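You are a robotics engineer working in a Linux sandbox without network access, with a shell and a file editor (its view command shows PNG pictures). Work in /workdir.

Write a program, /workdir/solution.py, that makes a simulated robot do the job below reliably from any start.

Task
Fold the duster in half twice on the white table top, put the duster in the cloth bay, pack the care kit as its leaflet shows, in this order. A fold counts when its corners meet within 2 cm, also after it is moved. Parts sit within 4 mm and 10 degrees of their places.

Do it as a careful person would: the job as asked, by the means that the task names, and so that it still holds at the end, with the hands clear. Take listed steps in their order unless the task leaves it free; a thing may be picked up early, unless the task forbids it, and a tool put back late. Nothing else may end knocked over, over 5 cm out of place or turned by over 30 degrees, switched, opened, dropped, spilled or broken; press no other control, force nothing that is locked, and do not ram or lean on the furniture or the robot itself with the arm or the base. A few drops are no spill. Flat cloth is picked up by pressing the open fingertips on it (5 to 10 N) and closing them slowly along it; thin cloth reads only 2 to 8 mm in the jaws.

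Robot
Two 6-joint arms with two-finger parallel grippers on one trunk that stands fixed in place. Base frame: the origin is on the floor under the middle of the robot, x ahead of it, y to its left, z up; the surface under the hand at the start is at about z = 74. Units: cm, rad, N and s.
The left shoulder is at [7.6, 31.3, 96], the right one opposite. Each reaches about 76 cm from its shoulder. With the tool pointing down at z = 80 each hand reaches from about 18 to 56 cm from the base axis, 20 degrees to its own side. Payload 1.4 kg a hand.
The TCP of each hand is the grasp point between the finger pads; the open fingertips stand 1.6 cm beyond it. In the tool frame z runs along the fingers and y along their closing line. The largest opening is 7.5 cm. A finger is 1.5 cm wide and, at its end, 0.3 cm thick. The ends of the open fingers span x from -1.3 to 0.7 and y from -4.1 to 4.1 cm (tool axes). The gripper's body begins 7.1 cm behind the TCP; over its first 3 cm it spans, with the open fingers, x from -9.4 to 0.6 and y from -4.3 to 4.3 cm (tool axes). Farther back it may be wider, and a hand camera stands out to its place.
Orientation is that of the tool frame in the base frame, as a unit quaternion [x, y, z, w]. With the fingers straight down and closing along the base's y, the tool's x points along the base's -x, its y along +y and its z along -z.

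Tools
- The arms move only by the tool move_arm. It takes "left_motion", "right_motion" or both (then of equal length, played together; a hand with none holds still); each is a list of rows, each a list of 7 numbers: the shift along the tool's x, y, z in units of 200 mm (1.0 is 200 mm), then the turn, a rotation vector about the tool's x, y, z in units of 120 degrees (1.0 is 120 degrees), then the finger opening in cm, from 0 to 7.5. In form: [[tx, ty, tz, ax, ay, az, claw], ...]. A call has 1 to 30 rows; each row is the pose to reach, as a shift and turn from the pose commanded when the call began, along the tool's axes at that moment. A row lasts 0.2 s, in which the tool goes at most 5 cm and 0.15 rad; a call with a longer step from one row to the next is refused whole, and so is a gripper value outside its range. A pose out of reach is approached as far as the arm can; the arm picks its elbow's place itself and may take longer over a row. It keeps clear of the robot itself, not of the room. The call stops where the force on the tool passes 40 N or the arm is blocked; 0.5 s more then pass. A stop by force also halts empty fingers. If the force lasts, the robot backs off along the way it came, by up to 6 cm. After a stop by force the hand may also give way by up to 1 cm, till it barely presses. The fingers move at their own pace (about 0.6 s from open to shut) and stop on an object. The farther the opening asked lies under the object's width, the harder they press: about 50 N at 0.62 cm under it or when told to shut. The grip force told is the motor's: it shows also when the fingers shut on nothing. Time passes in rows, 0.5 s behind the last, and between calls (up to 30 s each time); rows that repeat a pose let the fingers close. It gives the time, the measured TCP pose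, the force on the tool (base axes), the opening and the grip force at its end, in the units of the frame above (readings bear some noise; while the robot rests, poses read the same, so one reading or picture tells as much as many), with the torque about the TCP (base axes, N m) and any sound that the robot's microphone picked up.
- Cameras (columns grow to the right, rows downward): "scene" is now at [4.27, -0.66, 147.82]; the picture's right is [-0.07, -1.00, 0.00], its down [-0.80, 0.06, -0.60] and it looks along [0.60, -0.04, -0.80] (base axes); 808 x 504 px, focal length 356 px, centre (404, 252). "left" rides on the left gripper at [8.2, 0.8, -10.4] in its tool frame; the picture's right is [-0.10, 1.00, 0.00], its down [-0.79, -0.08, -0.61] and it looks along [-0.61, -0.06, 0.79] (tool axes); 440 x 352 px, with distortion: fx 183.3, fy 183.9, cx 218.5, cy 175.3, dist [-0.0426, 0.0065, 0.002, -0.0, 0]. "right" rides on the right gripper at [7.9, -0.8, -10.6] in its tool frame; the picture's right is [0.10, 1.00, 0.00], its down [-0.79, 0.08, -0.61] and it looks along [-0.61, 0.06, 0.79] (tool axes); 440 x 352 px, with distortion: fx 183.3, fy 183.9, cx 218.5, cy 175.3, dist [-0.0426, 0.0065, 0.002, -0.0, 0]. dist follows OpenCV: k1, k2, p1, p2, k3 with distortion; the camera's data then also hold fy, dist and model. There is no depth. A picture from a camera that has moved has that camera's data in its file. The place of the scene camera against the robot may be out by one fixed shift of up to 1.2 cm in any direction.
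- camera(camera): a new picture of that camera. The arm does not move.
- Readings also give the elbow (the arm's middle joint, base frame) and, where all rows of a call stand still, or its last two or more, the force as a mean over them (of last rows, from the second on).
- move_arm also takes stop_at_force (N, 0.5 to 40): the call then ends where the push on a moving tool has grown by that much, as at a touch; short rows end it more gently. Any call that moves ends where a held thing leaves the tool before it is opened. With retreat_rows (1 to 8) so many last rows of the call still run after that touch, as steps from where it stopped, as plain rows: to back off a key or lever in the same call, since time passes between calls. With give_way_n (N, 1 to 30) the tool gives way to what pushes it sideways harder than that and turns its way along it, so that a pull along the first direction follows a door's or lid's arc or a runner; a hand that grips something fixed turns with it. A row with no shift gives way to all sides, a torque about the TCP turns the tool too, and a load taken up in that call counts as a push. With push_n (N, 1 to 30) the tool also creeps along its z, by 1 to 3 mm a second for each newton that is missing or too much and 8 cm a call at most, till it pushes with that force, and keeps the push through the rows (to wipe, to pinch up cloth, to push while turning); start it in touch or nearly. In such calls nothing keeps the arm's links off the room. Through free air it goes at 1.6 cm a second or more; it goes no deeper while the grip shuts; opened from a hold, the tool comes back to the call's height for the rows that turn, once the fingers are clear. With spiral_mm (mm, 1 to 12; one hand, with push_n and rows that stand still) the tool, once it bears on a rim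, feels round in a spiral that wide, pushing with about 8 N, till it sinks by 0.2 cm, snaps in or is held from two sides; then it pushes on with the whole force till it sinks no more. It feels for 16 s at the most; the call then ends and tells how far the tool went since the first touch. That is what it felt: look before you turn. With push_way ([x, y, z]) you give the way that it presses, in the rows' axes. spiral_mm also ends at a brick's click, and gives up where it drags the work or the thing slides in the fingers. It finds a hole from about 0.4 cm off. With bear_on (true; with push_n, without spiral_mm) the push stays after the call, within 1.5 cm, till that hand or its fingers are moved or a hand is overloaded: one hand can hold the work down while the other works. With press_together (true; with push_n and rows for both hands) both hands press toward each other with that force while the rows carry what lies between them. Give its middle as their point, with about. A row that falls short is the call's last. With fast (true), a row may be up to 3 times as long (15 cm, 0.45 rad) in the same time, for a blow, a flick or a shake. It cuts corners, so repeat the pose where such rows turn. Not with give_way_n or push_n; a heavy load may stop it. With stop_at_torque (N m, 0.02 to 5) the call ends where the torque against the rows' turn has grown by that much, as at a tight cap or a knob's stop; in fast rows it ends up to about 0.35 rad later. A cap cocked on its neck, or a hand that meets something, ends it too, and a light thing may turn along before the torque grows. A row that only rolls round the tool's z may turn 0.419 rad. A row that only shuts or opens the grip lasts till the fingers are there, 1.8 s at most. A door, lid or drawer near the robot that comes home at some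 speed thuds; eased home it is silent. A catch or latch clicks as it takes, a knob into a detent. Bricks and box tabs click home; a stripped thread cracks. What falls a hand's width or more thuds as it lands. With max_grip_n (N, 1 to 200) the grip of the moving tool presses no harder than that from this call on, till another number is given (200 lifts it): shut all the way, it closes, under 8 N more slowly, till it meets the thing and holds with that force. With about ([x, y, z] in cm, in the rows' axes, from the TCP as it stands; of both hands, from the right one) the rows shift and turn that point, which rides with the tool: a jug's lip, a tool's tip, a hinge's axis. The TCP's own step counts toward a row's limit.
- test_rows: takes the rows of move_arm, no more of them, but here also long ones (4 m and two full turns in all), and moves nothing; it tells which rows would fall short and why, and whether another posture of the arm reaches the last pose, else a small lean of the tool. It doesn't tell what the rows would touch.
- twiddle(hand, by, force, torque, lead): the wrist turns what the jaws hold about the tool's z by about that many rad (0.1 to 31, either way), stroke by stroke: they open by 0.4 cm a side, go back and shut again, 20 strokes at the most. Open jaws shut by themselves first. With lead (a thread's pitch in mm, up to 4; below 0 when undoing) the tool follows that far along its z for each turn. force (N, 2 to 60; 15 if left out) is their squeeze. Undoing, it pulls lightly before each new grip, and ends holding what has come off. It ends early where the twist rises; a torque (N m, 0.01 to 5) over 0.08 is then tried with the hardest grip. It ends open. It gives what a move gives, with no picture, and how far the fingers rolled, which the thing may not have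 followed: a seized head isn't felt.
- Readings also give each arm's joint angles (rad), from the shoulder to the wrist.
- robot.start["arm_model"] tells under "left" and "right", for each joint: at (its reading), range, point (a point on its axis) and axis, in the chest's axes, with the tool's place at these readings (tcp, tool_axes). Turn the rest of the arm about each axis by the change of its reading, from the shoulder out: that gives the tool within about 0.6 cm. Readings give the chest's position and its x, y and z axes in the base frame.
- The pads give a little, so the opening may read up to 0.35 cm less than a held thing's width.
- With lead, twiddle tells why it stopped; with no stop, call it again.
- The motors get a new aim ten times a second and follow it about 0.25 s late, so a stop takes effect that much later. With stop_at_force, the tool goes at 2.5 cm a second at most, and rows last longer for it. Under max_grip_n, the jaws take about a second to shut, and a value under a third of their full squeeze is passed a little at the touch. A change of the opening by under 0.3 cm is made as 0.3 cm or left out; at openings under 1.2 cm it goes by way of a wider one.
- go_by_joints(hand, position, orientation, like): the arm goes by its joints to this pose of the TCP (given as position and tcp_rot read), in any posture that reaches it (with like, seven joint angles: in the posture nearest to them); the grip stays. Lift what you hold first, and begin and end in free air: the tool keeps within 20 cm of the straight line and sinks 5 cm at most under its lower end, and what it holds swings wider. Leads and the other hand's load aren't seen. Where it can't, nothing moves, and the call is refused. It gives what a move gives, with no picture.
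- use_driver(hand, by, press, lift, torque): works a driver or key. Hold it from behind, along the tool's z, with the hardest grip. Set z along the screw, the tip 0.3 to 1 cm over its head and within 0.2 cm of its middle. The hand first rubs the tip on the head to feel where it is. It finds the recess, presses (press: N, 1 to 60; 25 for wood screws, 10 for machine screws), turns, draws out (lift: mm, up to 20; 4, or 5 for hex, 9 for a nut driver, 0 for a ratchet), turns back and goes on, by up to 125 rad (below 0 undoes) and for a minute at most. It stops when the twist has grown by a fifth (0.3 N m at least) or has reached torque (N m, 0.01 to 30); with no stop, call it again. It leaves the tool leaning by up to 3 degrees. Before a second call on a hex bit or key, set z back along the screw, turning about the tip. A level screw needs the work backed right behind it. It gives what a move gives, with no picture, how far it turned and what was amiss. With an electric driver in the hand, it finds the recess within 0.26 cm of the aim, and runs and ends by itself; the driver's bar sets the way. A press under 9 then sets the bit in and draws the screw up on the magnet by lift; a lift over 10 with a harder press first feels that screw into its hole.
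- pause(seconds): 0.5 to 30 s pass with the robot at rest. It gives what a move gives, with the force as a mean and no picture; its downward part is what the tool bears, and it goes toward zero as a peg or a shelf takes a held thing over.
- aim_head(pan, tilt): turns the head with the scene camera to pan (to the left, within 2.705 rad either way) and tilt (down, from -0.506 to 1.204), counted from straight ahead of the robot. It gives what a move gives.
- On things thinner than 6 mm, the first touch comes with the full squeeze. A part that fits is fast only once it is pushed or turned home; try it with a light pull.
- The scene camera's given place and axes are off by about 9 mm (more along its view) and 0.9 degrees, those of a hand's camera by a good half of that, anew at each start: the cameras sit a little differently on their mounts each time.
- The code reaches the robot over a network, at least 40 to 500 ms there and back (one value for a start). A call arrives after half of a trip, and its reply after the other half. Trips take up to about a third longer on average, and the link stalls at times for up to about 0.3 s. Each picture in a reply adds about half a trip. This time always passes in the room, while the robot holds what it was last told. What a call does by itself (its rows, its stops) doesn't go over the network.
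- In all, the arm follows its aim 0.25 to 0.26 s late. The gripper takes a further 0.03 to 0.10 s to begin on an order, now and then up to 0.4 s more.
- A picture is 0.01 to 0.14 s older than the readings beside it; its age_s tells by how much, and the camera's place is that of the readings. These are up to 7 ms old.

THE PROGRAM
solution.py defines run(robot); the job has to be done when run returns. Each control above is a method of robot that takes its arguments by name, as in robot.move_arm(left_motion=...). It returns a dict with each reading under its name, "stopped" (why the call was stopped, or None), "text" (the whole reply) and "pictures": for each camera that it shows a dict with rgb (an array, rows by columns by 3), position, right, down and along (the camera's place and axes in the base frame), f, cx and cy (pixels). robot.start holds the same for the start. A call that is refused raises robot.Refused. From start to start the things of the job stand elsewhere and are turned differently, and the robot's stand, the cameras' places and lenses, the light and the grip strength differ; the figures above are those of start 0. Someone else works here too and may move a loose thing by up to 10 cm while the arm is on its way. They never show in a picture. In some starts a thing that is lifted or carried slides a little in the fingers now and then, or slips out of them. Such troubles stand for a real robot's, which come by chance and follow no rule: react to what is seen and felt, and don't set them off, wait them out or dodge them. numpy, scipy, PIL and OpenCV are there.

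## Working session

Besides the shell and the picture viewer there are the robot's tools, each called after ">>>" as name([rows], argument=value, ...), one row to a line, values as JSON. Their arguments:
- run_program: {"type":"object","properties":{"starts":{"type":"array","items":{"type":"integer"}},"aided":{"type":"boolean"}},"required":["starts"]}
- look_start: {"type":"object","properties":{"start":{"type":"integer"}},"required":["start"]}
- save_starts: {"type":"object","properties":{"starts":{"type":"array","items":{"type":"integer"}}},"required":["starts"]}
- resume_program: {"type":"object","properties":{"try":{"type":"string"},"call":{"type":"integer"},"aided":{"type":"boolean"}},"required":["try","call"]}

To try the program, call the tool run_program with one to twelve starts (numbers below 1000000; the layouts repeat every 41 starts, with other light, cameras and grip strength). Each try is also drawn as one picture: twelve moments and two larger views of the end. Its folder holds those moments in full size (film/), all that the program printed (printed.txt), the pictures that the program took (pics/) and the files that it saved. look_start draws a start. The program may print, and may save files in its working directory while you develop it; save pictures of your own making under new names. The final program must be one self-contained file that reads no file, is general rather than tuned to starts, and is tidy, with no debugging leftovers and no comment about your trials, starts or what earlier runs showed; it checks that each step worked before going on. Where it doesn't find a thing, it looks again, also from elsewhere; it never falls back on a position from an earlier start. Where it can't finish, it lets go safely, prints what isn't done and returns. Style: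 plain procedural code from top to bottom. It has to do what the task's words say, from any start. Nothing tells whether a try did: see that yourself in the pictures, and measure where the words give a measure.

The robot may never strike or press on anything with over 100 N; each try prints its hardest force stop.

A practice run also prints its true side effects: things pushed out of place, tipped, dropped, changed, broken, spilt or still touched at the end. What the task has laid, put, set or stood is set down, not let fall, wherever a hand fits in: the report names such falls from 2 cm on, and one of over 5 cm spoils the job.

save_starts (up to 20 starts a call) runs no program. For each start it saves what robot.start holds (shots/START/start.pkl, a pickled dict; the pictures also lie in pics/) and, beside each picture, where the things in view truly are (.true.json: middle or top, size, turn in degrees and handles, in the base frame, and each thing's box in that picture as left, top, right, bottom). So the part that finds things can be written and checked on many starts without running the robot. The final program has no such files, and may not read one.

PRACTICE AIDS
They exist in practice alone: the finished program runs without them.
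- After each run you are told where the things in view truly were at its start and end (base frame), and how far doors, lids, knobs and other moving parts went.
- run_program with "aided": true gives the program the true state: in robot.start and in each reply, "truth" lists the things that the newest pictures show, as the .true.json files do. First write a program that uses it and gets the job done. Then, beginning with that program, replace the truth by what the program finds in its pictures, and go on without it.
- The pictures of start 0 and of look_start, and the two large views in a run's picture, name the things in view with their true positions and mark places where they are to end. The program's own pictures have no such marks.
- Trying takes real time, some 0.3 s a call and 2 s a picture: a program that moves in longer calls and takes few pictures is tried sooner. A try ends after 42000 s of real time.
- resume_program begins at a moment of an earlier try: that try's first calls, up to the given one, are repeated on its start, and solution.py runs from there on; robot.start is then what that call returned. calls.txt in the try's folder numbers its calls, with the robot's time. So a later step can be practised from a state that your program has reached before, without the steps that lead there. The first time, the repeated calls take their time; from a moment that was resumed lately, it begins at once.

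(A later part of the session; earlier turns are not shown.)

```bash
cd /workdir/dev; cat e_cloth.py | head -520
```

```text
# ---------------------------------------------------------------- seeing the duster

CLOTH = 28.8
CLOTH_Z = TABLE_Z + 0.15
SPACING = 0.25


def cloth_mask(view, pale=False):
    """Which pixels show the orange duster. Seen at a flat angle it is pale; against the caddy's card it must not be."""
    view = leaving_out(view, [placed(PARTS[name]["edges"][0], pose) for name, pose in S["parts"].items()])
    caddy = np.vstack([placed(CADDY["edges"][0] * [1, 1, up], S["caddy"]) for up in (0, 1)])
    off_caddy = leaving_out(view, [caddy])["free"] > 0
    red, yellow, _ = np.moveaxis(cv2.GaussianBlur(view["tones"], (0, 0), 0.6), -1, 0)
    core = (red > 0.26) & (red < 0.72) & (yellow > np.where(off_caddy, 0.3 if pale else 0.52, 0.6))
    core = cv2.dilate(cv2.morphologyEx(np.uint8(core), cv2.MORPH_OPEN, np.ones((2, 2))), np.ones((5, 5)))
    return core * (red + yellow > np.where(off_caddy, 0.45 if pale else 0.55, 0.9)) * view["free"]


def cloth_outline(view, middle, reach, z=CLOTH_Z):
    """The duster's outline on the level z within reach of middle, anticlockwise in even steps; or None."""
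    steps = np.arange(-reach, reach, 0.125)
    places = np.stack(np.broadcast_arrays(middle[0] + steps, middle[1] + steps[:, None], z), -1)
    on_table = (np.abs(places[..., :2] - S["table"]) < TABLE_HALF + 2).all(-1)
    covered = sample(np.float32(cloth_mask(view)), project(view, places), 0) * on_table
    contours = cv2.findContours(np.uint8(cv2.GaussianBlur(covered, (0, 0), 1.0) > 0.45), cv2.RETR_EXTERNAL,
                                cv2.CHAIN_APPROX_NONE)[0]
    largest = max(contours, key=cv2.contourArea, default=None)
    if largest is None or cv2.contourArea(largest) < 12 * 64:
        return None
    points = places[largest[:, 0, 1], largest[:, 0, 0], :2]
    points = points if cv2.contourArea(largest, oriented=True) > 0 else points[::-1]
    points = sum(np.roll(points, shift, 0) for shift in (-1, 0, 1)) / 3
    way = np.append(0, np.cumsum(np.linalg.norm(np.diff(points, axis=0), axis=1)))
    return np.stack([np.interp(np.arange(0, way[-1], SPACING), way, column) for column in points.T], 1)


def area_of(outline):
    return cv2.contourArea(np.float32(outline))


def see_cloth(tag=""):
    """The duster's outline from the head; if it does not show there, from the hands that are free."""
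    view = look("scene")
    outline = cloth_outline(view, S["zone"] + [14, 0], 45)
    top(tag, view, outline)  # DEV
    for hand in SIDE:
        if outline is None and not any(map(has_cloth, SIDE)):
            views = overviews(at(S["zone"] + [8, 20 * SIDE[hand]], TABLE_Z), hand)
            outlines = [cloth_outline(view, S["zone"] + [14, 0], 45) for view in views]
            outline = max((one for one in outlines if one is not None), key=area_of, default=None)
    if outline is None:
        raise Failed("the duster is not to be found")
    return outline


def line_of(points):
    """The line through these points: a point on it, its direction, and their mean distance from it."""
    _, sizes, axes = np.linalg.svd(points - points.mean(0), full_matrices=False)
    return points.mean(0), axes[0] * np.sign(axes[0] @ (points[-1] - points[0])), sizes[1] / math.sqrt(len(points))


def leg_of(outline, corner, way, first, last):
    """The outline between two distances from a corner, anticlockwise (way 1) or clockwise."""
    return outline[(corner["index"] + int(way) * np.arange(round(first / SPACING), round(last / SPACING))) % len(outline)]


def corner_at(outline, index, first, last):
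    """The corner at this point of the outline, judged by its legs between two distances from there: its tip, the way
    into the cloth, and a flaw below 1 if it is square. Legs that begin farther off pass over a dog-ear."""
    corner = {"index": index, "tip": outline[index], "legs": last}
    (a, along_a, rough_a), (b, along_b, rough_b) = (line_of(leg_of(outline, corner, way, first, last)) for way in (1, -1))
    angle = wrap(angle_of(along_b) - angle_of(along_a))
    corner["inward"] = heading(angle_of(along_a) + angle % (2 * math.pi) / 2)
    if not 0.6 < angle < 2.5:
        return dict(corner, flaw=9.0)
    crossing = a + along_a * np.linalg.solve(np.column_stack([along_a, -along_b]), b - a)[0]
    blunt = max(0.0, norm(crossing - corner["tip"]) - first + 0.55)
    flaw = norm([(angle - math.pi / 2) / 0.5, max(rough_a, rough_b) / 0.25, blunt / 0.9, 0.6 * (first > 1)])
    return dict(corner, tip=corner["tip"] + (crossing - corner["tip"]) * (flaw < 1) * (1.0 if first > 1 else 0.5), flaw=flaw)


def corners_of(outline):
    """The corners at all points where the outline sticks out."""
    ahead, behind = np.roll(outline, -8, 0) - outline, outline - np.roll(outline, 8, 0)
    bend = np.arctan2(behind[:, 0] * ahead[:, 1] - behind[:, 1] * ahead[:, 0], (ahead * behind).sum(1))
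    sharpest = np.max([np.roll(bend, shift) for shift in range(-7, 8)], 0)
    return [min(corner_at(outline, i, 0.75, 4.75), corner_at(outline, i, 2.75, 7.0), key=lambda corner: corner["flaw"])
            for i in np.nonzero((bend == sharpest) & (bend > 0.6))[0]]


def corner_in(view, corner, reach, z=CLOTH_Z):
    """Fits a right angle to the duster in a close picture, within reach of this corner. Gives it, or None."""
    legs = corner.get("legs", 4.75)
    steps = np.arange(-reach - legs - 1.5, reach + legs + 1.5, 0.1)
    pixels = project(view, np.stack(np.broadcast_arrays(corner["tip"][0] + steps, corner["tip"][1] + steps[:, None], z), -1))
    free = sample(view["free"], pixels, 0)
    inside = cv2.GaussianBlur((2 * sample(np.float32(cloth_mask(view, True)), pixels, 0) - 1) * free, (0, 0), 2.0)
    shifts, best = grid((-reach, -reach), (reach, reach), 0.1), (0.55, None)
    lengths, depths = np.repeat(np.linspace(0.18, 0.95, 13) * legs, 6), np.tile(np.linspace(-0.75, 0.75, 6), 13)
    for turn in np.linspace(-8, 8, 13) / legs ** 2:
        a, b = (heading(angle_of(corner["inward"]) + turn + side * math.pi / 4) for side in (1, -1))
        probes = np.vstack([np.outer(lengths, a) + np.outer(depths, b), np.outer(lengths, b) + np.outer(depths, a)])
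        scores = (sample(inside, (shifts[:, None] + probes - steps[0]) / 0.1) * np.tile(np.sign(depths), 2)).mean(1)
        scores -= 0.02 * np.linalg.norm(shifts, axis=1) + 0.05 * abs(turn)
        if scores.max() > best[0]:
            shift = shifts[scores.argmax()]
            blunt = sample(inside, (shift + np.array([[0.45, 0.45], [0.8, 0.4], [0.4, 0.8]]) @ [a, b] - steps[0]) / 0.1).mean() < 0
            best = (scores.max(), dict(corner, tip=corner["tip"] + shift, inward=unit(a + b), blunt=blunt))
    found = best[1] or corner  # DEV
    keep(view, view["name"] + "_corner", [at(found["tip"] + 3 * k * heading(angle_of(found["inward"]) + s * math.pi / 4), z) for k in (0, 1) for s in (1, -1)])  # DEV
    print("corner", view["name"], "%.2f" % best[0], corner["tip"], found["tip"] - corner["tip"], "%.2f" % wrap(angle_of(found["inward"]) - angle_of(corner["inward"])), near_corner(found["tip"]), "BLUNT" * int(found.get("blunt", 0)))  # DEV
    return best[1]


def rectangle_of(outline):
    """The rectangle round an outline: its middle, its long side's heading (ahead or to the right), length and width."""
    middle, sizes, angle = cv2.minAreaRect(np.float32(outline))
    angle = wrap(math.radians(angle + 90 * (sizes[1] > sizes[0])) + math.pi / 4, math.pi) - math.pi / 4
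    return np.array(middle), angle, max(sizes), min(sizes)


def openness(outline):
    return area_of(outline) / CLOTH ** 2


# ---------------------------------------------------------------- holding the duster

# A scoop has one fingertip on the table this far outside an edge, and the other on the cloth this far inside it:
# deep to take the edge doubled, or shallow to take it flat.
OUTSIDE, DEEP, SHALLOW = 1.2, 4.0, 2.4
# The hands scoop an edge this far in from its corners, and pinch a corner this far from its tip.
INSET, OFF_TIP = 1.5, 2.7
# Held by a hem, the duster hangs this long. One layer reads less than TWO_LAYERS between the fingers.
HANGS, TWO_LAYERS = 25.8, 0.26
# Laying an end down, the fingers trail by this angle and stop this far short of its place.
TRAIL, HELD = 0.65, 2.6
# The hands keep an edge taut by drawing this much apart.
TAUT = 0.6
SHAKE = 6.0


class LostHold(Exception):
    """The duster is not in the fingers as it should be."""


def has_cloth(hand):
    return S["grip"][hand] < 0.5 and gap(hand) > max(0.07, S["grip"][hand] + 0.03)


def tip_of(hand):
    return placed(TIP, S["pose"][hand])


def between_hands():
    return (tip_of("left") - tip_of("right"))[:2]


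def holding(hand, spot, height, R, towards=None):
    """The pose with the fingertips at this height over spot, leaning outwards as far as the reach needs."""
    tip = at(spot, S["felt table"][hand] + height)
    axis = at(left_of(heading(bearing(hand, spot)) if towards is None else towards), 0)
    for lean in np.arange(0, 1.2, 0.025):
        leant = rot(-lean * axis) @ R
        if margin(hand, tip - leant @ TIP, leant, slice(1, 4)) > 0.1:
            break
    return tip - leant @ TIP, leant


def pitch_for(span):
    """How far two hands that face each other lean apart, with their fingertips this far from each other."""
    return max(0.22, 1.12 - 0.045 * span)


def facing(end, ahead, span, stations):
    """The ways of both hands, facing each other across a line that runs ahead to end, through stations: how far
    short of that end, how high, and how much the fingers trail."""
    along = left_of(ahead)
    return {hand: [holding(hand, end + side * span / 2 * along - short * ahead, height,
                           rot(at(along * sum(trail), 0)) @ tool(angle_of(-side * along), pitch_for(span)), ahead)
                   for short, height, *trail in stations] for hand, side in SIDE.items()}


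def abreast(stations, span):
    """The same over the zone, through stations (how far from its near end, how high)."""
    return facing(S["zone"], heading(0), span, [(-x, height) for x, height in stations])


def in_caddy_frame(spots):
    return (spots - S["caddy"][0][:2]) @ S["caddy"][1][:2, :2]


def level_at(spot):
    """How high over the table the duster rests at this spot."""
    x, y = in_caddy_frame(spot)
    if abs(x) > CADDY_HALF[0] or abs(y) > CADDY_HALF[1]:
        return 0.0
    return FLOOR_Z if x > BAY_X - BAY_HALF else FOAM_Z


def cloth_obstacles():
    """What a hand has to keep off when it reaches for the duster, which may lie on the caddy or in its bay."""
    things = obstacles(("duster", "caddy", "bay"))
    pieces = [(-11, 0, 6.35, 11, FOAM_Z - 0.6)] + [(BAY_X + 10.8 * x, 10.8 * y, 0.5 + 10.5 * abs(y), 0.5 + 10.5 * abs(x), RIM_Z)
                                                   for x, y in ((1, 0), (-1, 0), (0, 1), (0, -1))]
    for k, (x, y, half_x, half_y, height) in enumerate(pieces):
        things[k] = (chain(S["caddy"], (np.array([x, y, 0]), np.eye(3))), np.array([half_x, half_y, height]), False)
    return things


def pinching(hand, spot, yaws, pitch):
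    """The first pose with both fingertips on spot, closing across one of yaws and clear of everything; or None."""
    things = cloth_obstacles()
    for yaw in yaws:
        for lean in sorted(pitch + np.arange(-0.7, 0.6, 0.1), key=lambda lean: abs(lean - pitch - 0.01)):
            R = tool(yaw, lean)
            pose = (at(spot, TABLE_Z + level_at(spot) + 0.7 * abs(math.sin(lean))) - R @ TIP, R)
            if -0.55 < lean < 0.75 and min(margin(hand, *raised(pose, up)) for up in (0, 5)) > 0.08 and \
                    clearance(placed(hand_points(5.5), raised(pose, 0.3)), things) > 0.6 and has_room(hand, pose):
                return pose
    return None


def hold_at(hand, spot, yaws, pitch, opening=DEEP + OUTSIDE, corner=None, still=(0, 0)):
    """A plan for a pinch, or None if the hand cannot get there. The hand's camera will aim it by the corner. The
    finger on the side that still points to keeps its place while they close."""
    pose = pinching(hand, spot, yaws, pitch)
    return pose and {"pose": pose, "spot": spot, "yaws": np.array(yaws), "pitch": pitch, "opening": opening,
                     "corner": corner, "still": np.array(still)}


def corner_hold(hand, corner, way, pitch, inset, depth, outside=OUTSIDE):
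    """The plan for pinching the edge that leaves a corner anticlockwise (way 1) or clockwise: inset along that edge,
    with one fingertip at this depth inside it and the other one outside."""
    along, inward = (heading(angle_of(corner["inward"]) + side * way * math.pi / 4) for side in (-1, 1))
    return hold_at(hand, corner["tip"] + along * inset + inward * (depth - outside) / 2,
                   angle_of(along) + np.array([0, 0.25, -0.25]), pitch, depth + outside, corner, inward * (outside > 0))


def fit_together(holds):
    """Whether both hands can take their holds, and the poses a little higher, without meeting each other."""
    if not all(holds.values()):
        return False
    poses = {hand: holds[hand]["pose"] for hand in SIDE}
    clouds = [placed(hand_points(5.5), pose) for pose in poses.values()]
    nearer = 0.5 * unit(poses["right"][0] - poses["left"][0]) - [0, 1.2, 0]
    ways = {hand: [(poses[hand][0] + nearer * side * inward + UP * up, poses[hand][1])
                   for inward, up in ((-6, 14), (1, 14), (1, 9), (1, 5), (1, 0.5))] for hand, side in SIDE.items()}
    return cKDTree(clouds[0]).query(clouds[1])[0].min() > 2.5 and accepted(ways)


def approach(goals):
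    """Takes the empty hands over everything to these poses; one after the other if they meet on the way."""
    ways = {hand: way_over(hand, goal) for hand, goal in goals.items()}
    if not travel({hand: way[:1] * (max(map(len, ways.values())) - len(way)) + way for hand, way in ways.items()}):
        withdraw([hand for hand in SIDE if not has_cloth(hand)])
        if not all(go_over(hand, goal) for hand, goal in sorted(goals.items(), key=lambda pair: -pair[1][0][0])):
            raise LostHold


def press(frames, force, **options):
    """Runs the rows with the fingertips pressed on what lies under them."""
    down = np.mean([R.T @ -UP for _, R, _ in frames[0].values()], 0)
    return play(frames, push_n=force, push_way=[float(v) for v in unit(down)], **options)


def give_of(hand, pose):
    """How far a pressed arm gives: outwards, and along its fingers."""
    return 0.018 * (pose[0] - BASE[hand])[:2] + 1.3 * pose[1][:2, 2]


def bear_evenly(poses, force):
    """Presses the open fingertips down at these poses and rolls the hands till both tips bear alike."""
    shifts = {hand: -give_of(hand, pose) for hand, pose in poses.items()}
    turns = {hand: at(0.025 * left_of(heading(bearing(hand, p))), 0) for hand, (p, R) in poses.items()}
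    gains, levers = {hand: 0.02 for hand in poses}, {hand: 0.0 for hand in poses}
    for rows in (7, 3, 3, 3, 3, 3):
        press([{hand: (S["aim"][hand][0] + at(shifts[hand] * share, -0.04 * (k + 1)),
                       rot(turns[hand] * share) @ S["aim"][hand][1], S["grip"][hand]) for hand in poses}
               for k, share in enumerate(np.linspace(0, 1, rows) if rows > 3 else np.ones(rows))], force)
        bearing_well = []
        for hand, pose in poses.items():
            axis = unit(np.cross(pose[1][:, 1], UP))
            twist, load = axis @ S["last"][hand + "_wrist_torque"], S["last"][hand + "_ft_force"][2]
            lever = np.clip(100 * twist / max(load, 3.0) / (S["grip"][hand] / 2), -1, 1)
            gains[hand] *= 0.55 if lever * levers[hand] < -0.1 else 1.0
            shifts[hand], turns[hand] = 0.5 * (placed(TIP, pose) - tip_of(hand))[:2], gains[hand] * lever * axis
            levers[hand] = lever
            bearing_well.append(abs(lever) < 0.45 and load > 0.7 * force)
            print("   bear", hand, "%.2f" % lever, load, -2 * shifts[hand])  # DEV
        if all(bearing_well):
            break
    for hand, pose in poses.items():
        S["felt table"][hand] = TABLE_Z + np.clip((tip_of(hand) - placed(TIP, pose))[2] - 0.1, -0.7, 0.7)


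def pinch(holds, force):
    """Pinches up the cloth as planned and lifts it a little."""
    poses, openings = ({hand: hold[key] for hand, hold in holds.items()} for key in ("pose", "opening"))
    if not play(rows_through([{hand: (*raised(pose, up), openings[hand]) for hand, pose in poses.items()}
                              for up in (3.0, 1.2, 0.8)], 3.0)):
        raise LostHold
    behind = {hand: np.clip(S["aim"][hand][0] - S["pose"][hand][0], -0.8, 0.8) for hand in poses}
    play([{hand: (p + behind[hand] * [1, 1, 0.5] + UP * 0.5, R, openings[hand]) for hand, (p, R) in poses.items()}] * 2)
    bear_evenly(poses, force)
    down = {hand: tip_of(hand) - placed(TIP, pose) for hand, pose in poses.items()}  # DEV
    for _ in range(3):
        openings = {hand: min(openings[hand], gap(hand)) * (gap(hand) > 0.5) for hand in poses}
        shares = [*np.linspace(0, 1, round(max(openings.values()) / 0.4) + 1), 1]
        if press([{hand: (S["aim"][hand][0] + at(holds[hand]["still"] * 0.5 * share * opening, -0.04 * (k + 1)),
                          S["aim"][hand][1], float(opening * (1 - share))) for hand, opening in openings.items()}
                  for k, share in enumerate(shares)], force):
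            break
    S["grip"].update({hand: 0.0 for hand in poses})
    got = {hand: tip_of(hand) - placed(TIP, pose) for hand, pose in poses.items()}  # DEV
    play(rows_through([{hand: (*raised(S["aim"][hand], 4.0), 0.0) for hand in poses}] * 2, 2.0))
    resync(*poses)
    picture(list(poses)[0])  # DEV
    for hand in poses: print("   pinch", hand, placed(TIP, poses[hand])[:2], "open %.1f" % holds[hand]["opening"], "down", down[hand], "got", got[hand], "gap", gap(hand), near_corner3(tip_of(hand)))  # DEV


def aimed(hand, hold, layers):
    """The same plan after a look with the hand's camera; None if the duster is no longer there, or its corner is
    not found where several layers are to be taken."""
    view, corner, spot = look(hand), hold["corner"], hold["spot"]
    z = CLOTH_Z + 0.1 * (layers - 1) + level_at(spot)
    seen = corner and corner_in(view, corner, 2.5, z)
    if seen is None:
        pixels = project(view, np.column_stack([grid(spot - 3.5, spot + 3.5, 0.5), np.full(225, z)]))
        covered = sample(np.float32(cloth_mask(view, True)), pixels, 0).sum()
        return hold if covered >= 0.15 * sample(view["free"], pixels, 0).sum() and layers == 1 else None
    turn = wrap(angle_of(seen["inward"]) - angle_of(corner["inward"]))
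    R = rot([0, 0, turn])[:2, :2]
    return hold_at(hand, seen["tip"] + R @ (spot - corner["tip"]), hold["yaws"] + turn, hold["pitch"], hold["opening"],
                   seen, R @ hold["still"])


def hovering(hold):
    """The pose over a hold from which the hand's camera also sees its corner."""
    p, R = hold["pose"]
    to_corner = hold["corner"]["tip"] - hold["spot"] if hold["corner"] else np.zeros(2)
    return p + at(unit(to_corner) * max(0.3 * norm(to_corner), norm(to_corner) - 2.5), 5.0), R


def take_up(holds, force=6, layers=1):
    """The hands go to their holds and pinch up the duster; one that gets nothing tries again, reaching farther in.
    Gives the holds taken."""
    S["grip"].update({hand: hold["opening"] for hand, hold in holds.items()})
    approach({hand: hovering(hold) for hand, hold in holds.items()})
    hands = list(holds)
    for _ in range(3):
        holds = dict(holds, **{hand: aimed(hand, holds[hand], layers) for hand in hands})
        if not all(holds.values()):
            break
        pinch({hand: holds[hand] for hand in hands}, force)
        hands = [hand for hand in holds if not has_cloth(hand)]
        if not hands:
            return holds
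        for hand in hands:
            holds[hand] = dict(holds[hand], opening=min(OPEN, holds[hand]["opening"] + 0.8),
                               spot=holds[hand]["spot"] + 0.4 * holds[hand]["still"], still=0.5 * holds[hand]["still"])
        play([{hand: (*hovering(holds[hand]), holds[hand]["opening"]) for hand in hands}] * 3)
    raise LostHold


def carry_cloth(ways, step=3.0):
    """Takes the hands that hold the duster along their ways. After a stop they go on if they still hold it."""
    frames = rows_through(frames_along(ways, step))
    for _ in range(4):
        if play(frames) or not all(map(has_cloth, ways)):
            break
        nearest = np.argmin([sum(norm(frame[hand][0] - S["pose"][hand][0]) for hand in ways) for frame in frames])
        frames = frames[min(nearest + 2, len(frames) - 1):]
    if not all(has_cloth(hand) and norm(way[-1][0] - S["pose"][hand][0]) < 8 for hand, way in ways.items()):
        raise LostHold


def let_go(*hands, wide=3.0):
    """Opens the fingers close over the table and lifts them off the cloth."""
    play([{hand: (*raised(S["aim"][hand], 0.05 * k), wide * min(k, 5) / 5) for hand in hands} for k in range(1, 7)])
    travel({hand: [raised(S["aim"][hand], 7.0)] for hand in hands}, step=2.5)


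def withdraw(hands=tuple(SIDE)):
    """Takes the hands up and apart, then out of the head's view."""
    ways = {}
    for hand in hands:
        p, R = S["aim"][hand]
        if abs(p[1]) < 40:
            away = p + [max(0.0, 28 - p[0]), 8 * SIDE[hand], 7 * (p[2] < 92)]
            ways[hand] = [(away, wrist_pose(hand, away, wrist_angles(hand, p, R)))]
    if ways:
        travel(ways)
    park(*hands)


def trailing_way(hand):
    """A way that lifts the duster off the table and draws it across the zone, so that its farthest corner trails."""
    side, here = SIDE[hand], tip_of(hand)[:2]
    first, last = S["zone"] + [7, -16 * side], S["zone"] + [12, 18 * side]
    way = [(here, 8 + 2 * level_at(here)), (0.6 * here + 0.4 * (S["zone"] + [12, 0]), 28), (first + [2, 6 * side], 39), (first, 39),
           (0.9 * first + 0.1 * last, 34), (0.1 * first + 0.9 * last, 4), (last, 2)]
    return [holding(hand, spot, height, tool(-0.7 * side, 0.3)) for spot, height in way]


def lay_aside():
    """After a mishap: lays down in the zone what a hand still holds, and takes the hands away."""
    resync(*SIDE)
    holders = [hand for hand in SIDE if has_cloth(hand)]
    high = any(tip_of(hand)[2] > TABLE_Z + 8 for hand in holders)
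    if len(holders) == 2 and high:
        travel(abreast([(2, 20), (20, 2)], max(11.0, norm(between_hands()) - 1)))
    empty = [hand for hand in SIDE if hand not in holders]
    S["grip"].update({hand: 3.0 for hand in empty})
    withdraw(empty)
    if len(holders) == 1 and high:
        travel({holders[0]: trailing_way(holders[0])})
    if holders:
        travel({hand: [raised(S["aim"][hand], min(0.0, TABLE_Z + level_at(tip_of(hand)[:2]) + 2 - tip_of(hand)[2]))]
                for hand in holders})
        let_go(*holders)
    withdraw()


# ---------------------------------------------------------------- spreading the duster

def hanging_stations(x):
    """Stations that lift the duster from where the hands hold it till it hangs free at x."""
    here = (tip_of("left") + tip_of("right"))[0] / 2 - S["zone"][0]
    return [(0.85 * here + 0.15 * x, 13), (0.4 * here + 0.6 * x, 25), (x, HANGS + 4)]


def shake(hands, reach):
    """Shakes out the hanging duster."""
    start = {hand: S["aim"][hand] for hand in hands}
    hanging("before", hands)  # DEV
    play([{hand: (p + reach * jolt * np.array([1.0, 0, 0.5]), R, 0.0) for hand, (p, R) in start.items()}
          for jolt in [1, 0] * 5 + [0.5] + [0] * 6], fast=True)
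    hanging("after", hands)  # DEV


def lay_out(span, length=None):
    """Lifts the duster by both hands and lays it down going away from the robot, so that its lower end trails.
    If it is not known how it hangs, the hands first draw it taut."""
    carry_cloth(abreast(hanging_stations(2), span))
    while span - norm(between_hands()) < 1.2 and span < 40 and not length:
        span += 2.5
        carry_cloth(abreast([(2, HANGS + 4)], span))
    if not length:
        span = norm(between_hands())
        length = HANGS - 6 * (span > 31)
        carry_cloth(abreast([(2, HANGS + 4)], span))
    print("taut at", round(norm(between_hands()), 1), gap("left"), gap("right"))  # DEV
    shake(SIDE, SHAKE)
    # The lower end first only grazes the table, so that it trails and does not tuck under.
    graze = [(max(21.0 - S["zone"][0], -7), length + 0.8)] * 4 + [(5, length - 0.9), (9, length - 3)]
    carry_cloth(abreast(graze + [(length + 3, 2.2)], span), 2.0)
    S["trailing"] = S["zone"]


def edge_holds(corners, top_only, way=1):
    """The plans for both hands at the corners of an edge that faces the robot (way 1) or away from it. With both
    fingertips on the cloth they take only its top layer."""
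    inset, reach = (INSET + 0.8, (5.7, -0.5)) if top_only else (INSET, (SHALLOW, OUTSIDE))
    pitch = pitch_for(norm(corners["left"]["tip"] - corners["right"]["tip"]) - 2 * inset)
    return {hand: corner_hold(hand, corner, way * SIDE[hand], pitch, inset, *reach) for hand, corner in corners.items()}


def by_edge(outline, corners):
    """Hangs the duster by the corners of an edge. If that is a whole hem, it is folded in half; else laid out."""
    top_only = openness(outline) < 0.6
    holds = edge_holds(corners, top_only)
    if not fit_together(holds):
        return False
    top("edge", pts=[hold["spot"] for hold in holds.values()], outline=outline); print("EDGE", top_only)  # DEV
    if not top_only and norm(corners["left"]["tip"] - corners["right"]["tip"]) > 27.6: mark("edge%d" % _N[0])  # DEV
    seen = [hold["corner"] for hold in take_up(holds).values()]
    length = norm(seen[0]["tip"] - seen[1]["tip"])
    whole = not top_only and length > CLOTH - 0.6 and all("blunt" in corner for corner in seen)
    span = norm(between_hands())
    print("   edge %.2f span %.2f" % (length, span), whole, gap("left"), gap("right"))  # DEV
    if not (whole and max(map(gap, SIDE)) < TWO_LAYERS and first_fold(span + TAUT)):
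        lay_out(span, HANGS - top_only)
        let_go(*SIDE)
    return True


def end_hold(hand, end, other):
    """The plan for pinching a point that sticks out, facing the other hand's point."""
    along = other - end["tip"]
    inward = unit(end["inward"] + 0.3 * unit(along) * (end["flaw"] > 1))
    return hold_at(hand, end["tip"] + OFF_TIP * inward, [angle_of(inward + weight * unit(along)) for weight in (0.3, 2, 9)],
                   pitch_for(norm(along) - 4))


def by_apex(hand):
    """With the duster laid out between two points: this hand lets go and takes the corner that trails, which is a
    neighbour of the other hand's corner. Then both lay the duster out by that hem."""
    other = other_hand(hand)
    let_go(hand)
    withdraw([hand])
    held, outline = tip_of(other)[:2], see_cloth("apex")
    apexes = [corner for corner in corners_of(outline) if corner["flaw"] < 1.6 and 18 < norm(held - corner["tip"]) < 30
              and min((held - corner["tip"]) * [1, -SIDE[hand]]) > 7]
    hold = apexes and end_hold(hand, min(apexes, key=lambda corner: corner["tip"][0] + 3 * corner["flaw"]), held)
    if hold:
        print("APEX", hold["spot"])  # DEV
        take_up({hand: hold})
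        lay_out(max(norm(between_hands()) - 1, 15.0))
        let_go(hand, other)
    else:
        let_go(other)


def by_ends(outline, left, right):
    """Takes two points that stick out and lays the duster out between them."""
    holds = {"left": end_hold("left", left, right["tip"]), "right": end_hold("right", right, left["tip"])}
    if not fit_together(holds):
        return False
```

```bash
cd /workdir/dev; cat e_cloth.py | sed -n 520,870p; cat m0.py l0.py e9.py
```

```text
        return False
    top("ends", pts=[hold["spot"] for hold in holds.values()], outline=outline); print("ENDS")  # DEV
    take_up(holds)
    lay_out(max(norm(between_hands()) - 1, 15.0))
    let_go(*SIDE)
    return True


def by_point(outline, spot, inward):
    """One hand takes the top layer near the border and draws the duster across the zone. The other one takes the
    corner that trails, and both lay it out."""
    for hand in sorted(SIDE, key=lambda hand: norm(spot - BASE[hand][:2]) + 15 * SIDE[hand] * inward[1]):
        hold = hold_at(hand, spot, angle_of(inward) + np.array([0, 0.5, -0.5, math.pi, 1, -1]), 0.1, 4.6)
        if hold:
            break
    else:
        return False
    top("trail", pts=[hold["spot"]], outline=outline); print("TRAIL")  # DEV
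    take_up({hand: hold})
    way = trailing_way(hand)
    carry_cloth({hand: way[:4]}, 3.5)
    shake([hand], SHAKE)
    carry_cloth({hand: way[4:]}, 3.5)
    other, held = other_hand(hand), tip_of(hand)[:2]
    tail = max(corners_of(see_cloth("tail")), key=lambda end: norm(end["tip"] - held), default=None)
    hold = tail and norm(tail["tip"] - held) > 18 and end_hold(other, tail, held)
    if hold and gap(hand) < 0.45:
        take_up({other: hold})
        lay_out(max(norm(between_hands()) - 1, 15.0))
        by_apex(hand if gap(other) < 0.3 else other)
    else:
        let_go(hand)
        S["trailing"] = tail["tip"] if tail else S["zone"]
    return True


def ways_to_spread(outline):
    """What the duster might be taken by: (merit, the step, its arguments)."""
    corners, middle, found = corners_of(outline), outline.mean(0), []
    for first in corners:
        from_tail, flaw = norm(first["tip"] - S["trailing"]), min(first["flaw"], 1.5)
        is_clean = flaw < 1 and from_tail < 12
        inward = unit(first["inward"] + unit(middle - first["tip"]) * (not is_clean))
        found.append((12 + 25 * (openness(outline) < 0.56) + 0.5 * norm(first["tip"] - middle) - 0.2 * from_tail - 2 * flaw,
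                      by_point, (first["tip"] + inward * (OFF_TIP if is_clean else 4.2), inward)))
        for second in corners:
            between, along = first["tip"] - second["tip"], (second["index"] - first["index"]) % len(outline) * SPACING
            length, flaws = norm(between), (flaw, min(second["flaw"], 1.5))
            if unit(between)[1] > 0.5 and length > 17:
                found.append((min(length, 28) - 4 * sum(flaws) - 0.3 * (first["tip"] + second["tip"] - 2 * middle)[0],
                              by_ends, (first, second)))
                if max(flaws) < 1.1 and 24.5 < length < CLOTH + 1.2 and 21 < along < length + 1.5 and openness(outline) > 0.45:
                    merit = 65 if length > CLOTH - 1.2 else 40
                    found.append((merit - sum(flaws), by_edge, ({"left": first, "right": second},)))
    for k in range(0, len(outline), 16):
        inward = left_of(unit(outline[k] - outline[k - 8]))
        found.append((0.0, by_point, (outline[k - 4] + 4.2 * inward, inward)))
    return found


def spread_more(outline, chance):
    """Makes the most promising step towards a duster that hangs by one hem; chance varies the choice."""
    def rank(way):
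        return chance * S["dice"].normal() - way[0] + 15 * (way[1] is not by_point and way[1].__name__ == S["last step"])

    for _, step, arguments in sorted(ways_to_spread(outline), key=rank):
        if step(outline, *arguments):
            S["last step"] = step.__name__
            return
    raise Failed("the duster lies out of reach")


# ---------------------------------------------------------------- folding

# How far short of the far end, and how high, the hands pass as they lay half of the duster down and turn back over it.
FOLDING = [(1, HANGS - 0.9), (5, 23), (10.5, 20), (15, 17.3), (18.3, 14.5), (16, 11), (13, 9.2), (9.5, 6.3, 0.3 * TRAIL)]


def end_corners(end, outward, width):
    """By hand, the corners of an end of this width as they should be."""
    along = left_of(outward) * np.sign(outward[0])
    return {hand: {"tip": end + side * width / 2 * along, "inward": unit(-outward - side * along), "legs": 7.0}
            for hand, side in SIDE.items()}


def slip_off(way, *hands):
    """Lets go of what was laid down going this way: the upper fingers open, then the lower ones slide out."""
    start, frames = {hand: S["aim"][hand] for hand in hands}, []
    steps = [(opening, 0, 0) for opening in (0.7, 1.4, 2.0, 2.0)] + [(2.0, ahead, 0) for ahead in np.arange(0.7, 5.0, 0.7)]
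    for opening, ahead, up in steps + [(2.0, 5.3, 1.0), (2.0, 5.3, 3.5)]:
        frames.append({})
        for hand, (p, R) in start.items():
            tip = placed(TIP, (p, R)) + R[:, 1] * np.sign(R[:2, 1] @ -way) * opening / 2 + at(way * ahead, up)
            frames[-1][hand] = (*holding(hand, tip[:2], tip[2] - S["felt table"][hand], R), opening)
    play(frames)


def lay_on(far, span, height, held, inset=None):
    """Lays the end that the hands hold, this far from its edge, on the far corners. With an inset the left hand comes
    down that far from its corner; else the hands share what is left of the span."""
    ahead = -left_of(unit(far["left"]["tip"] - far["right"]["tip"]))
    for stations in ([(held + 3.0, height + 2.0, TRAIL)] * 2, [(held + 0.8, height + 0.5, TRAIL)] + [(held, height, TRAIL)] * 2):
        ends = {hand: corner["tip"] + (S["aim"][hand][0] - S["pose"][hand][0])[:2] * [0, 1] for hand, corner in far.items()}
        end = (ends["left"] + ends["right"]) / 2 if inset is None else ends["left"] - left_of(ahead) * (span / 2 + inset)
        carry_cloth(facing(end, ahead, span, stations), 1.2)
        if len(stations) == 2:
            far = {hand: corner_in(look(hand), dict(corner, legs=4.75), 1.5, CLOTH_Z + 0.2) or corner for hand, corner in far.items()}
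    for hand in SIDE: keep(look(hand), "down"); print("DOWN", hand, "tip-far", (tip_of(hand)[:2] - far[hand]["tip"]) @ np.array([ahead, left_of(ahead)]).T, tr() and [(np.array(c) + at(gauge(), 0) - tip_of(hand)).round(1).tolist() for c in tr()[0] if norm(c - tip_of(hand)) < 7])  # DEV
    slip_off(ahead, *SIDE)
    return far, ahead


def pat(corners, yaws):
    """A pinch leaves a corner curled. The shut fingertips brush these corners outwards and hold them flat."""
    def poses(inside, height):
        return {hand: holding(hand, corner["tip"] + inside * corner["inward"], levels[hand] + height, tool(yaws[hand]))
                for hand, corner in corners.items()}

    def run_through(stations, step):
        play(rows_through([{hand: (*pose, 0.0) for hand, pose in poses(*station).items()} for station in stations], step))

    levels = {hand: level_at(corner["tip"]) for hand, corner in corners.items()}
    S["grip"].update({hand: 0.0 for hand in corners})
    travel({hand: [pose] for hand, pose in poses(5.5, 4.0).items()})
    run_through([(5.5, 1.2)] + [(5.5, -0.4)] * 3, 1.0)
    levels = {hand: tip_of(hand)[2] - S["felt table"][hand] for hand in corners}
    print("   pat levels", levels, [S["last"][hand + "_ft_force"] for hand in corners])  # DEV
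    run_through([(5.5, 0.9), (5.5, 0.7), (0.8, 0.6)], 0.7)
    patted("swept", corners)  # DEV
    run_through([(0.8, 1.5), (2.5, 4.0)], 1.5)
    corners = {hand: corner_in(look(hand), corner, 3.0, CLOTH_Z + level_at(corner["tip"])) or corner for hand, corner in corners.items()}
    run_through([(1.3, 2.5)] + [(0.8, -0.6)] * 15, 1.0)
    patted("held", corners)  # DEV
    run_through([(0.8, 1.0), (1.5, 4.0)], 1.5)
    patted("free", corners)  # DEV


def first_fold(span):
    """With a hem in the hands: hangs the duster, lays its lower half down towards the robot and the hem on its far
    end. Tells whether that end came to lie flat; if not, the hands still hold the duster."""
    end = np.array([max(43.0, S["zone"][0] + 14.5), max(0.5, S["zone"][1])])
    carry_cloth(abreast(hanging_stations(end[0] + 8 - S["zone"][0]), span))
    carry_cloth(facing(end, heading(0), span, [(-8, HANGS + 2)] + [(-8, HANGS + 0.8)] * 4 + FOLDING), 1.5)
    far = {hand: corner_in(look(hand), corner, 4.0) for hand, corner in end_corners(end, heading(0), CLOTH).items()}
    between = all(far.values()) and far["left"]["tip"] - far["right"]["tip"]
    print("FAR", between, norm(between), tr())  # DEV
    if abs(norm(between) - CLOTH - 0.15) > 1.2:
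        return False
    far, ahead = lay_on(far, span, 1.1, HELD)
    S["folds"] = 1
    for hand in SIDE: keep(look(hand), "laid" + hand)  # DEV
    print("LAID", strip_err(ahead))  # DEV
    pat(far, {hand: -0.5 * side for hand, side in SIDE.items()})
    samples1(end, ahead)  # DEV
    return True


def unfold(outline):
    """Takes the top layer of a first fold that has gone wrong and lays the duster out again."""
    middle, angle, length, width = rectangle_of(outline)
    ahead = heading(angle + math.pi / 2)
    holds = edge_holds(end_corners(middle + ahead * width / 2, ahead, length), True, -1)
    print("UNFOLD")  # DEV
    if fit_together(holds):
        take_up(holds)
        lay_out(CLOTH - 4.8, HANGS - 1)
        let_go(*SIDE)


def turn_strip(outline):
    """Presses both hands on the duster that is folded once and turns it on the table till it points ahead."""
    middle, first, _, _ = rectangle_of(outline)
    goal, frames = np.array([max(46.0, S["zone"][0] + 17), S["zone"][1] + 1]), []
    for share in [0] * 5 + list(np.linspace(0, 1, 20)) + [1] * 2:
        angle, centre = first * (1 - share), middle + share * (goal - middle)
        frames.append({hand: holding(hand, centre - side * 9 * heading(angle), 0.5, rot([-0.3 * side * math.cos(angle), 0, 0])
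                                     @ tool(angle + 0.455 - 0.925 * side)) for hand, side in SIDE.items()})
    S["grip"].update({hand: 0.0 for hand in SIDE})
    approach({hand: raised(pose, 4.0) for hand, pose in frames[0].items()})
    if play(rows_through([{hand: (*raised(pose, up), 0.0) for hand, pose in frames[0].items()} for up in (1.5, 0.3, 0.3)], 2.0)):
        press([{hand: (p - at(give_of(hand, (p, R)), 0) * min(k / 4, 1), R, 0.0) for hand, (p, R) in frame.items()}
               for k, frame in enumerate(frames)], 4)
    travel({hand: [raised(S["aim"][hand], 3.0)] for hand in SIDE}, 2.0)


def take_both_layers(corners, ahead):
    """Takes the near end of the strip. A scoop would leave the lower of the two loose corners lying. So the right hand
    takes the crease and stands the end up against the left hand's inner finger; then the outer finger slides under it."""
    def fenced(opening, lean, height):
        R = rot(at(-lean * along, 0)) @ hold["pose"][1]
        half = R[:, 1] * np.sign(R[:2, 1] @ ahead) * opening / 2
        return {"left": (at(fence + behind - half[:2], S["felt table"]["left"] + height + half[2]) - R @ TIP, R, float(opening))}

    along, wide, behind = left_of(ahead), 5.8, 0.0
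    drawn = dict(corners["left"], tip=corners["left"]["tip"] - ahead - along, inward=heading(angle_of(ahead) - 0.7), legs=4.75)
    holds = {"left": corner_hold("left", drawn, 1, 0.6, 1.8, 4.2, wide - 4.2),
             "right": corner_hold("right", corners["right"], -1, 0.38, 1.2, DEEP)}
    if not all(holds.values()):
        raise LostHold
    S["grip"]["left"] = wide
    take_up({"right": holds["right"]}, layers=2)
    approach({"left": hovering(holds["left"])})
    hold = aimed("left", holds["left"], 2)
    if hold is None:
        raise LostHold
    fence = hold["spot"] + hold["still"] * wide / 2
    play(rows_through([fenced(wide, 0.03, height) for height in (3.6, 1.3, 1.1)], 3.0))
    behind = np.clip(S["aim"]["left"][0] - S["pose"]["left"][0], -0.8, 0.8)[:2]
    play([fenced(wide, 0.03, 0.65)] * 2)
    tent("crease", ahead)  # DEV
    carry_cloth({"right": [holding("right", fence + 5.5 * ahead - 7.0 * along, 5.5,
                                   rot(at(0.6 * along, 0.2)) @ tool(angle_of(along), 0.45), ahead)]}, 1.0)
    tent("raised", ahead)  # DEV
    play([fenced(opening, np.interp(opening, [2.8, 4.0, wide], [0.55, 0.25, 0.03]), np.interp(opening, [0, 2], [1.0, 0.6]))
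          for opening in [*np.arange(wide, 0.5, -0.35), 0, 0, 0]])
    tent("shut", ahead)  # DEV
    return fence


def second_fold(outline):
    """Folds the strip into a square: takes its near end, draws the strip into reach, and lays that end on the far one."""
    middle, angle, length, width = rectangle_of(outline)
    set_layers(heading(angle))  # DEV
    ahead = heading(angle)
    pin = take_both_layers(end_corners(middle - ahead * length / 2, -ahead, width), ahead)
    span = width - 2.3
    here, end = pin - left_of(ahead) * span / 2, np.array([max(43.0, S["zone"][0] + 14.5), S["zone"][1]])
    carry_cloth(facing(here, ahead, span, [(-2, 7)]), 1.5)
    tent("up", ahead)  # DEV
    carry_cloth(facing(here, ahead, span, [(-3, 13)]), 2.0)
    carry_cloth(facing(end, heading(0), span, [(7, 21)] + FOLDING[:1]), 1.5)
    sample_view(look("scene"), "hang2", ahead)  # DEV
    carry_cloth(facing(end, heading(0), span, FOLDING[1:]), 1.5)
    far = {hand: corner_in(look(hand), corner, 4.5, CLOTH_Z + 0.45 - 0.25 * SIDE[hand])
           for hand, corner in end_corners(end, heading(0), width).items()}
    print("far", layers(heading(0)))  # DEV
    if not all(far.values()):
        raise LostHold
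    far, ahead = lay_on(far, span, 1.3, 3.4, 0.5)
    S["folds"], S["open corner"] = 2, angle_of(ahead) + math.pi / 4
    keep(look("left"), "released"); print("RELEASED", layers(ahead))  # DEV
    withdraw(["right"])
    pat({"left": far["left"]}, {"left": -0.5})
    print("PATTED", layers(ahead))  # DEV


# ---------------------------------------------------------------- putting the duster in the bay

def diagonal_of(outline):
    """The middle of the folded duster, and the way from there to its open corner."""
    middle, angle, length, width = rectangle_of(outline)
    S["open corner"] += wrap(angle + math.pi / 4 - S["open corner"], math.pi / 2)
    out = heading(S["open corner"])
    return middle, out * (width + length) / math.sqrt(8)


def stow(outline):
    """Scoops up the corner where both creases meet, which holds all layers alike, and tows the duster into the bay."""
    middle, diagonal = diagonal_of(outline)
    inward, depth = unit(diagonal), 5.0
    hold = hold_at("right", middle - diagonal + inward * (depth - OUTSIDE) / 2,
                   angle_of(inward) - math.pi / 2 + np.array([0, 0.2, -0.2, 0.4]), 0.1, depth + OUTSIDE,
                   {"tip": middle - diagonal, "inward": inward})
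    if hold is None:
        raise LostHold
    pose = take_up({"right": hold}, 8, 4)["right"]["pose"]
    watch("right", "got"); print("GOT", layers(heading(S["open corner"] - math.pi / 4)))  # DEV
    here, bay = tip_of("right")[:2], placed(np.array([BAY_X, 0, 0]), S["caddy"])[:2]
    way = heading(angle_of(S["caddy"][1][:, 0]) - 0.87)
    swing = wrap(angle_of(way) - angle_of(-diagonal))
    approach = np.maximum(bay - 25 * way, [28, -math.inf])
    stations = [(here - 2 * unit(diagonal), 3, 0), (0.6 * here + 0.4 * approach, 3, 0.6), (approach, 3.5, 1)]
    stations += [(bay + way * gone, height, 1) for gone, height in ((-19, 6), (-14, 7), (-9, 6.5), (-1.5, 5.2))]
    carry_cloth({"right": [holding("right", spot, height, rot([0, 0, swing * share]) @ pose[1])
                           for spot, height, share in stations]}, 1.5)
    watch("right", "wall"); print("WALL", layers(heading(angle_of(-way) - math.pi / 4)))  # DEV
    carry_cloth({"right": [holding("right", bay + way * gone, height, rot([0, 0, swing]) @ pose[1])
                           for gone, height in ((2, 3.2), (5.5, 1.6))]}, 1.2)
    R = S["aim"]["right"][1]
    play([{"right": (*holding("right", bay + way * (5.5 + opening / 2), 1.6, R), opening)} for opening in (0.6, 1.2, 1.8, 2.4, 3.0, 3.0)])
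    travel({"right": [(S["aim"]["right"][0] - R[:, 2] * 5, R), raised(S["aim"]["right"], 8.0)]}, 2.0)
    S["folds"], S["open corner"] = 3, angle_of(-way)


def corner_view(hand, outline):
    """A close picture of the folded duster's open corner, from outside and above."""
    middle, diagonal = diagonal_of(outline)
    spot = middle + diagonal - 2.5 * unit(diagonal)
    S["grip"][hand] = OPEN
    yaw = bearing(hand, spot) + np.clip(wrap(angle_of(-diagonal) - bearing(hand, spot)), -1.85, 1.85)
    go_over(hand, holding(hand, spot, 3.0 + 4 * level_at(spot), tool(yaw, 0.0)))
    return look(hand)


def is_strip(outline):
    _, _, length, width = rectangle_of(outline)
    print("is_strip", width, length, area_of(outline) / (width * length))  # DEV
    return 13.9 < width < 15.7 and 28 < length < 31.5 and area_of(outline) > 0.9 * width * length


def is_square(outline):
    _, _, length, width = rectangle_of(outline)
    print("is_square", width, length, area_of(outline) / (width * length))  # DEV
    return 13.5 < width and length < 16.3 and area_of(outline) > 0.84 * width * length


def is_in_bay(outline):
    return np.abs(in_caddy_frame(outline) - [BAY_X, 0]).max() < BAY_HALF + 0.6


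# ---------------------------------------------------------------- the cloth's place

def choose_zone():
    """The middle of the near end of the patch of table on which the duster is spread."""
    x, y = S["table"]
    S["zone"] = np.array([max(25.0, x - 33), max(y + 1.5, -1.5)])
    S["felt table"] = {hand: TABLE_Z for hand in SIDE}


def in_zone(spots, extra=0.0):
    x, y = (spots - S["zone"]).T
    return (x < 40 + extra) & (y < 26 + extra)


def note_duster(outline):
    (x, y), sizes, angle = cv2.minAreaRect(np.float32(outline))
    S["duster"] = ((np.array([x, y, TABLE_Z]), rot([0, 0, math.radians(angle)])), np.append(sizes, 4.4) / 2, False)


def clear_zone():
    """Stands the parts that are in the duster's way farther to the left."""
    for _ in range(16):
        check_parts()
        extra = {name: 5.0 if name == "bottle" else PARTS[name]["size"][0] / 2 - 1 for name in S["parts"]}
        names = [name for name, pose in S["parts"].items() if in_zone(pose[0][:2], extra[name])]
        names.sort(key=lambda name: (name != "bottle", norm(S["parts"][name][0][:2] - BASE["left"][:2])))
        if not any(shift_part("left", name, S["zone"] + [8, 40], lambda spots: ~in_zone(spots, extra[name] + 1.5))
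                   for name in names):
            print("zone left with", names)  # DEV
            break
        park("left")

def cycles(limit, most=9, upto=3):
    t0, chance, done = S['last']['time'], 0.0, 0
    S.setdefault('trailing', S['zone']); S.setdefault('last step', ''); S.setdefault('folds', 0); S.setdefault('felt table', {hand: TABLE_Z for hand in SIDE})
    S.setdefault('variant', int(abs(S['table'][0]) * 100)); S['sample'] = True
    losses = 0
    while S['last']['time'] < t0 + limit and done < most:
        try:
            withdraw()
            outline = see_cloth('loop')
            pickle.dump((outline, tr(), gauge()), open('o%03d.pkl' % _N[0], 'wb'))
            note_duster(outline)
            folds = S['folds'] if losses < 4 else 0
            middle, angle, length, width = rectangle_of(outline)
            if folds == 3:
                print('INBAY', is_in_bay(outline), is_square(outline))
                sample_view(corner_view('right', outline), 'bay', heading(S['open corner'] - math.pi / 4)); park('right')
                S['folds'], done = 0, done + 1
                S['trailing'] = sum(diagonal_of(outline))
            elif folds == 2 and is_square(outline):
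                mark('packet%d' % _N[0])
                good = max(dists()) <= 2.15; print('PACKET', max(dists()))
                packet_views(outline)
                if good: stow(outline)
                else: S['folds'] = -2
            elif folds == 1 and is_strip(outline) and sorted(dists())[1] <= 1.8:
                if abs(angle) > 0.2 or middle[0] < 44:
                    print('HALF', strip_err(heading(angle + math.pi / 2)))
                    turn_strip(outline)
                else:
                    print('TURNED', strip_err(heading(angle + math.pi / 2))); mark('turned%d' % _N[0])
                    second_fold(outline)
            elif folds == 1 and abs(angle) > 1.1 and length > 27 and width < 18:
                print('REJECTED', 1, dists()); S['folds'] = 0
                unfold(outline)
            else:
                if S['folds']:
                    print('REJECTED', S['folds'], dists()); chance = 0.0
                    S['trailing'] = sum(diagonal_of(outline)) if abs(S['folds']) == 2 else middle + left_of(heading(angle)) * width / 2 - heading(angle) * length / 2
                S['folds'] = 0
                chance += 0.5
                spread_more(outline, chance + 4 * losses)
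            losses = 0
        except LostHold:
            import traceback
            print('LOST', gap('left'), gap('right'), [f.name for f in traceback.extract_tb(__import__('sys').exc_info()[2])][1:]); lay_aside(); losses += 1

def run(robot):
    begin(robot)
    survey_things(calibrate())
    choose_zone(); park('left', 'right'); print('zone', S['zone'], S['table'])
    S['dice'] = np.random.default_rng(0)
    try:
        note_duster(see_cloth('start'))
        bring_pockets_in_reach(); park('left', 'right')
        clear_zone()
        cycles(750, 2)
    except Failed as e:
        print('FAILED', e)

def cloth_mask(view):
    a, b, light = np.moveaxis(cv2.GaussianBlur(view["tones"], (0, 0), 0.7), -1, 0)
    return np.uint8((a > 0.27) & (a < 0.7) & (b > 0.55)) * view["free"]

def run(robot):
    begin(robot)
    views = calibrate()
    print('calibrated')
    survey_things(views)
    park('left', 'right')
    v = look('scene')
    c = max(cv2.findContours(cloth_mask(v), cv2.RETR_EXTERNAL, cv2.CHAIN_APPROX_NONE)[0], key=cv2.contourArea)
    P = on_plane(v, c[:, 0], 75)[:, :2]
    (x, y), (w, h), a = cv2.minAreaRect(P.astype(np.float32))
    S['duster'] = ((np.array([x, y, 75.5]), rot([0, 0, d(a)])), np.array([w / 2, h / 2, 2.0]), False)
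    print(S['duster'])
    dump('survey')
    try:
        y0 = S['caddy'][0][1]
        bring_pockets_in_reach()
        for name in PARTS:
            pack(name)
            print('packed', name)
        slide_caddy_sideways(y0)
    except Failed as e:
        print('FAILED', e)
    park('left', 'right')
    snap()
```

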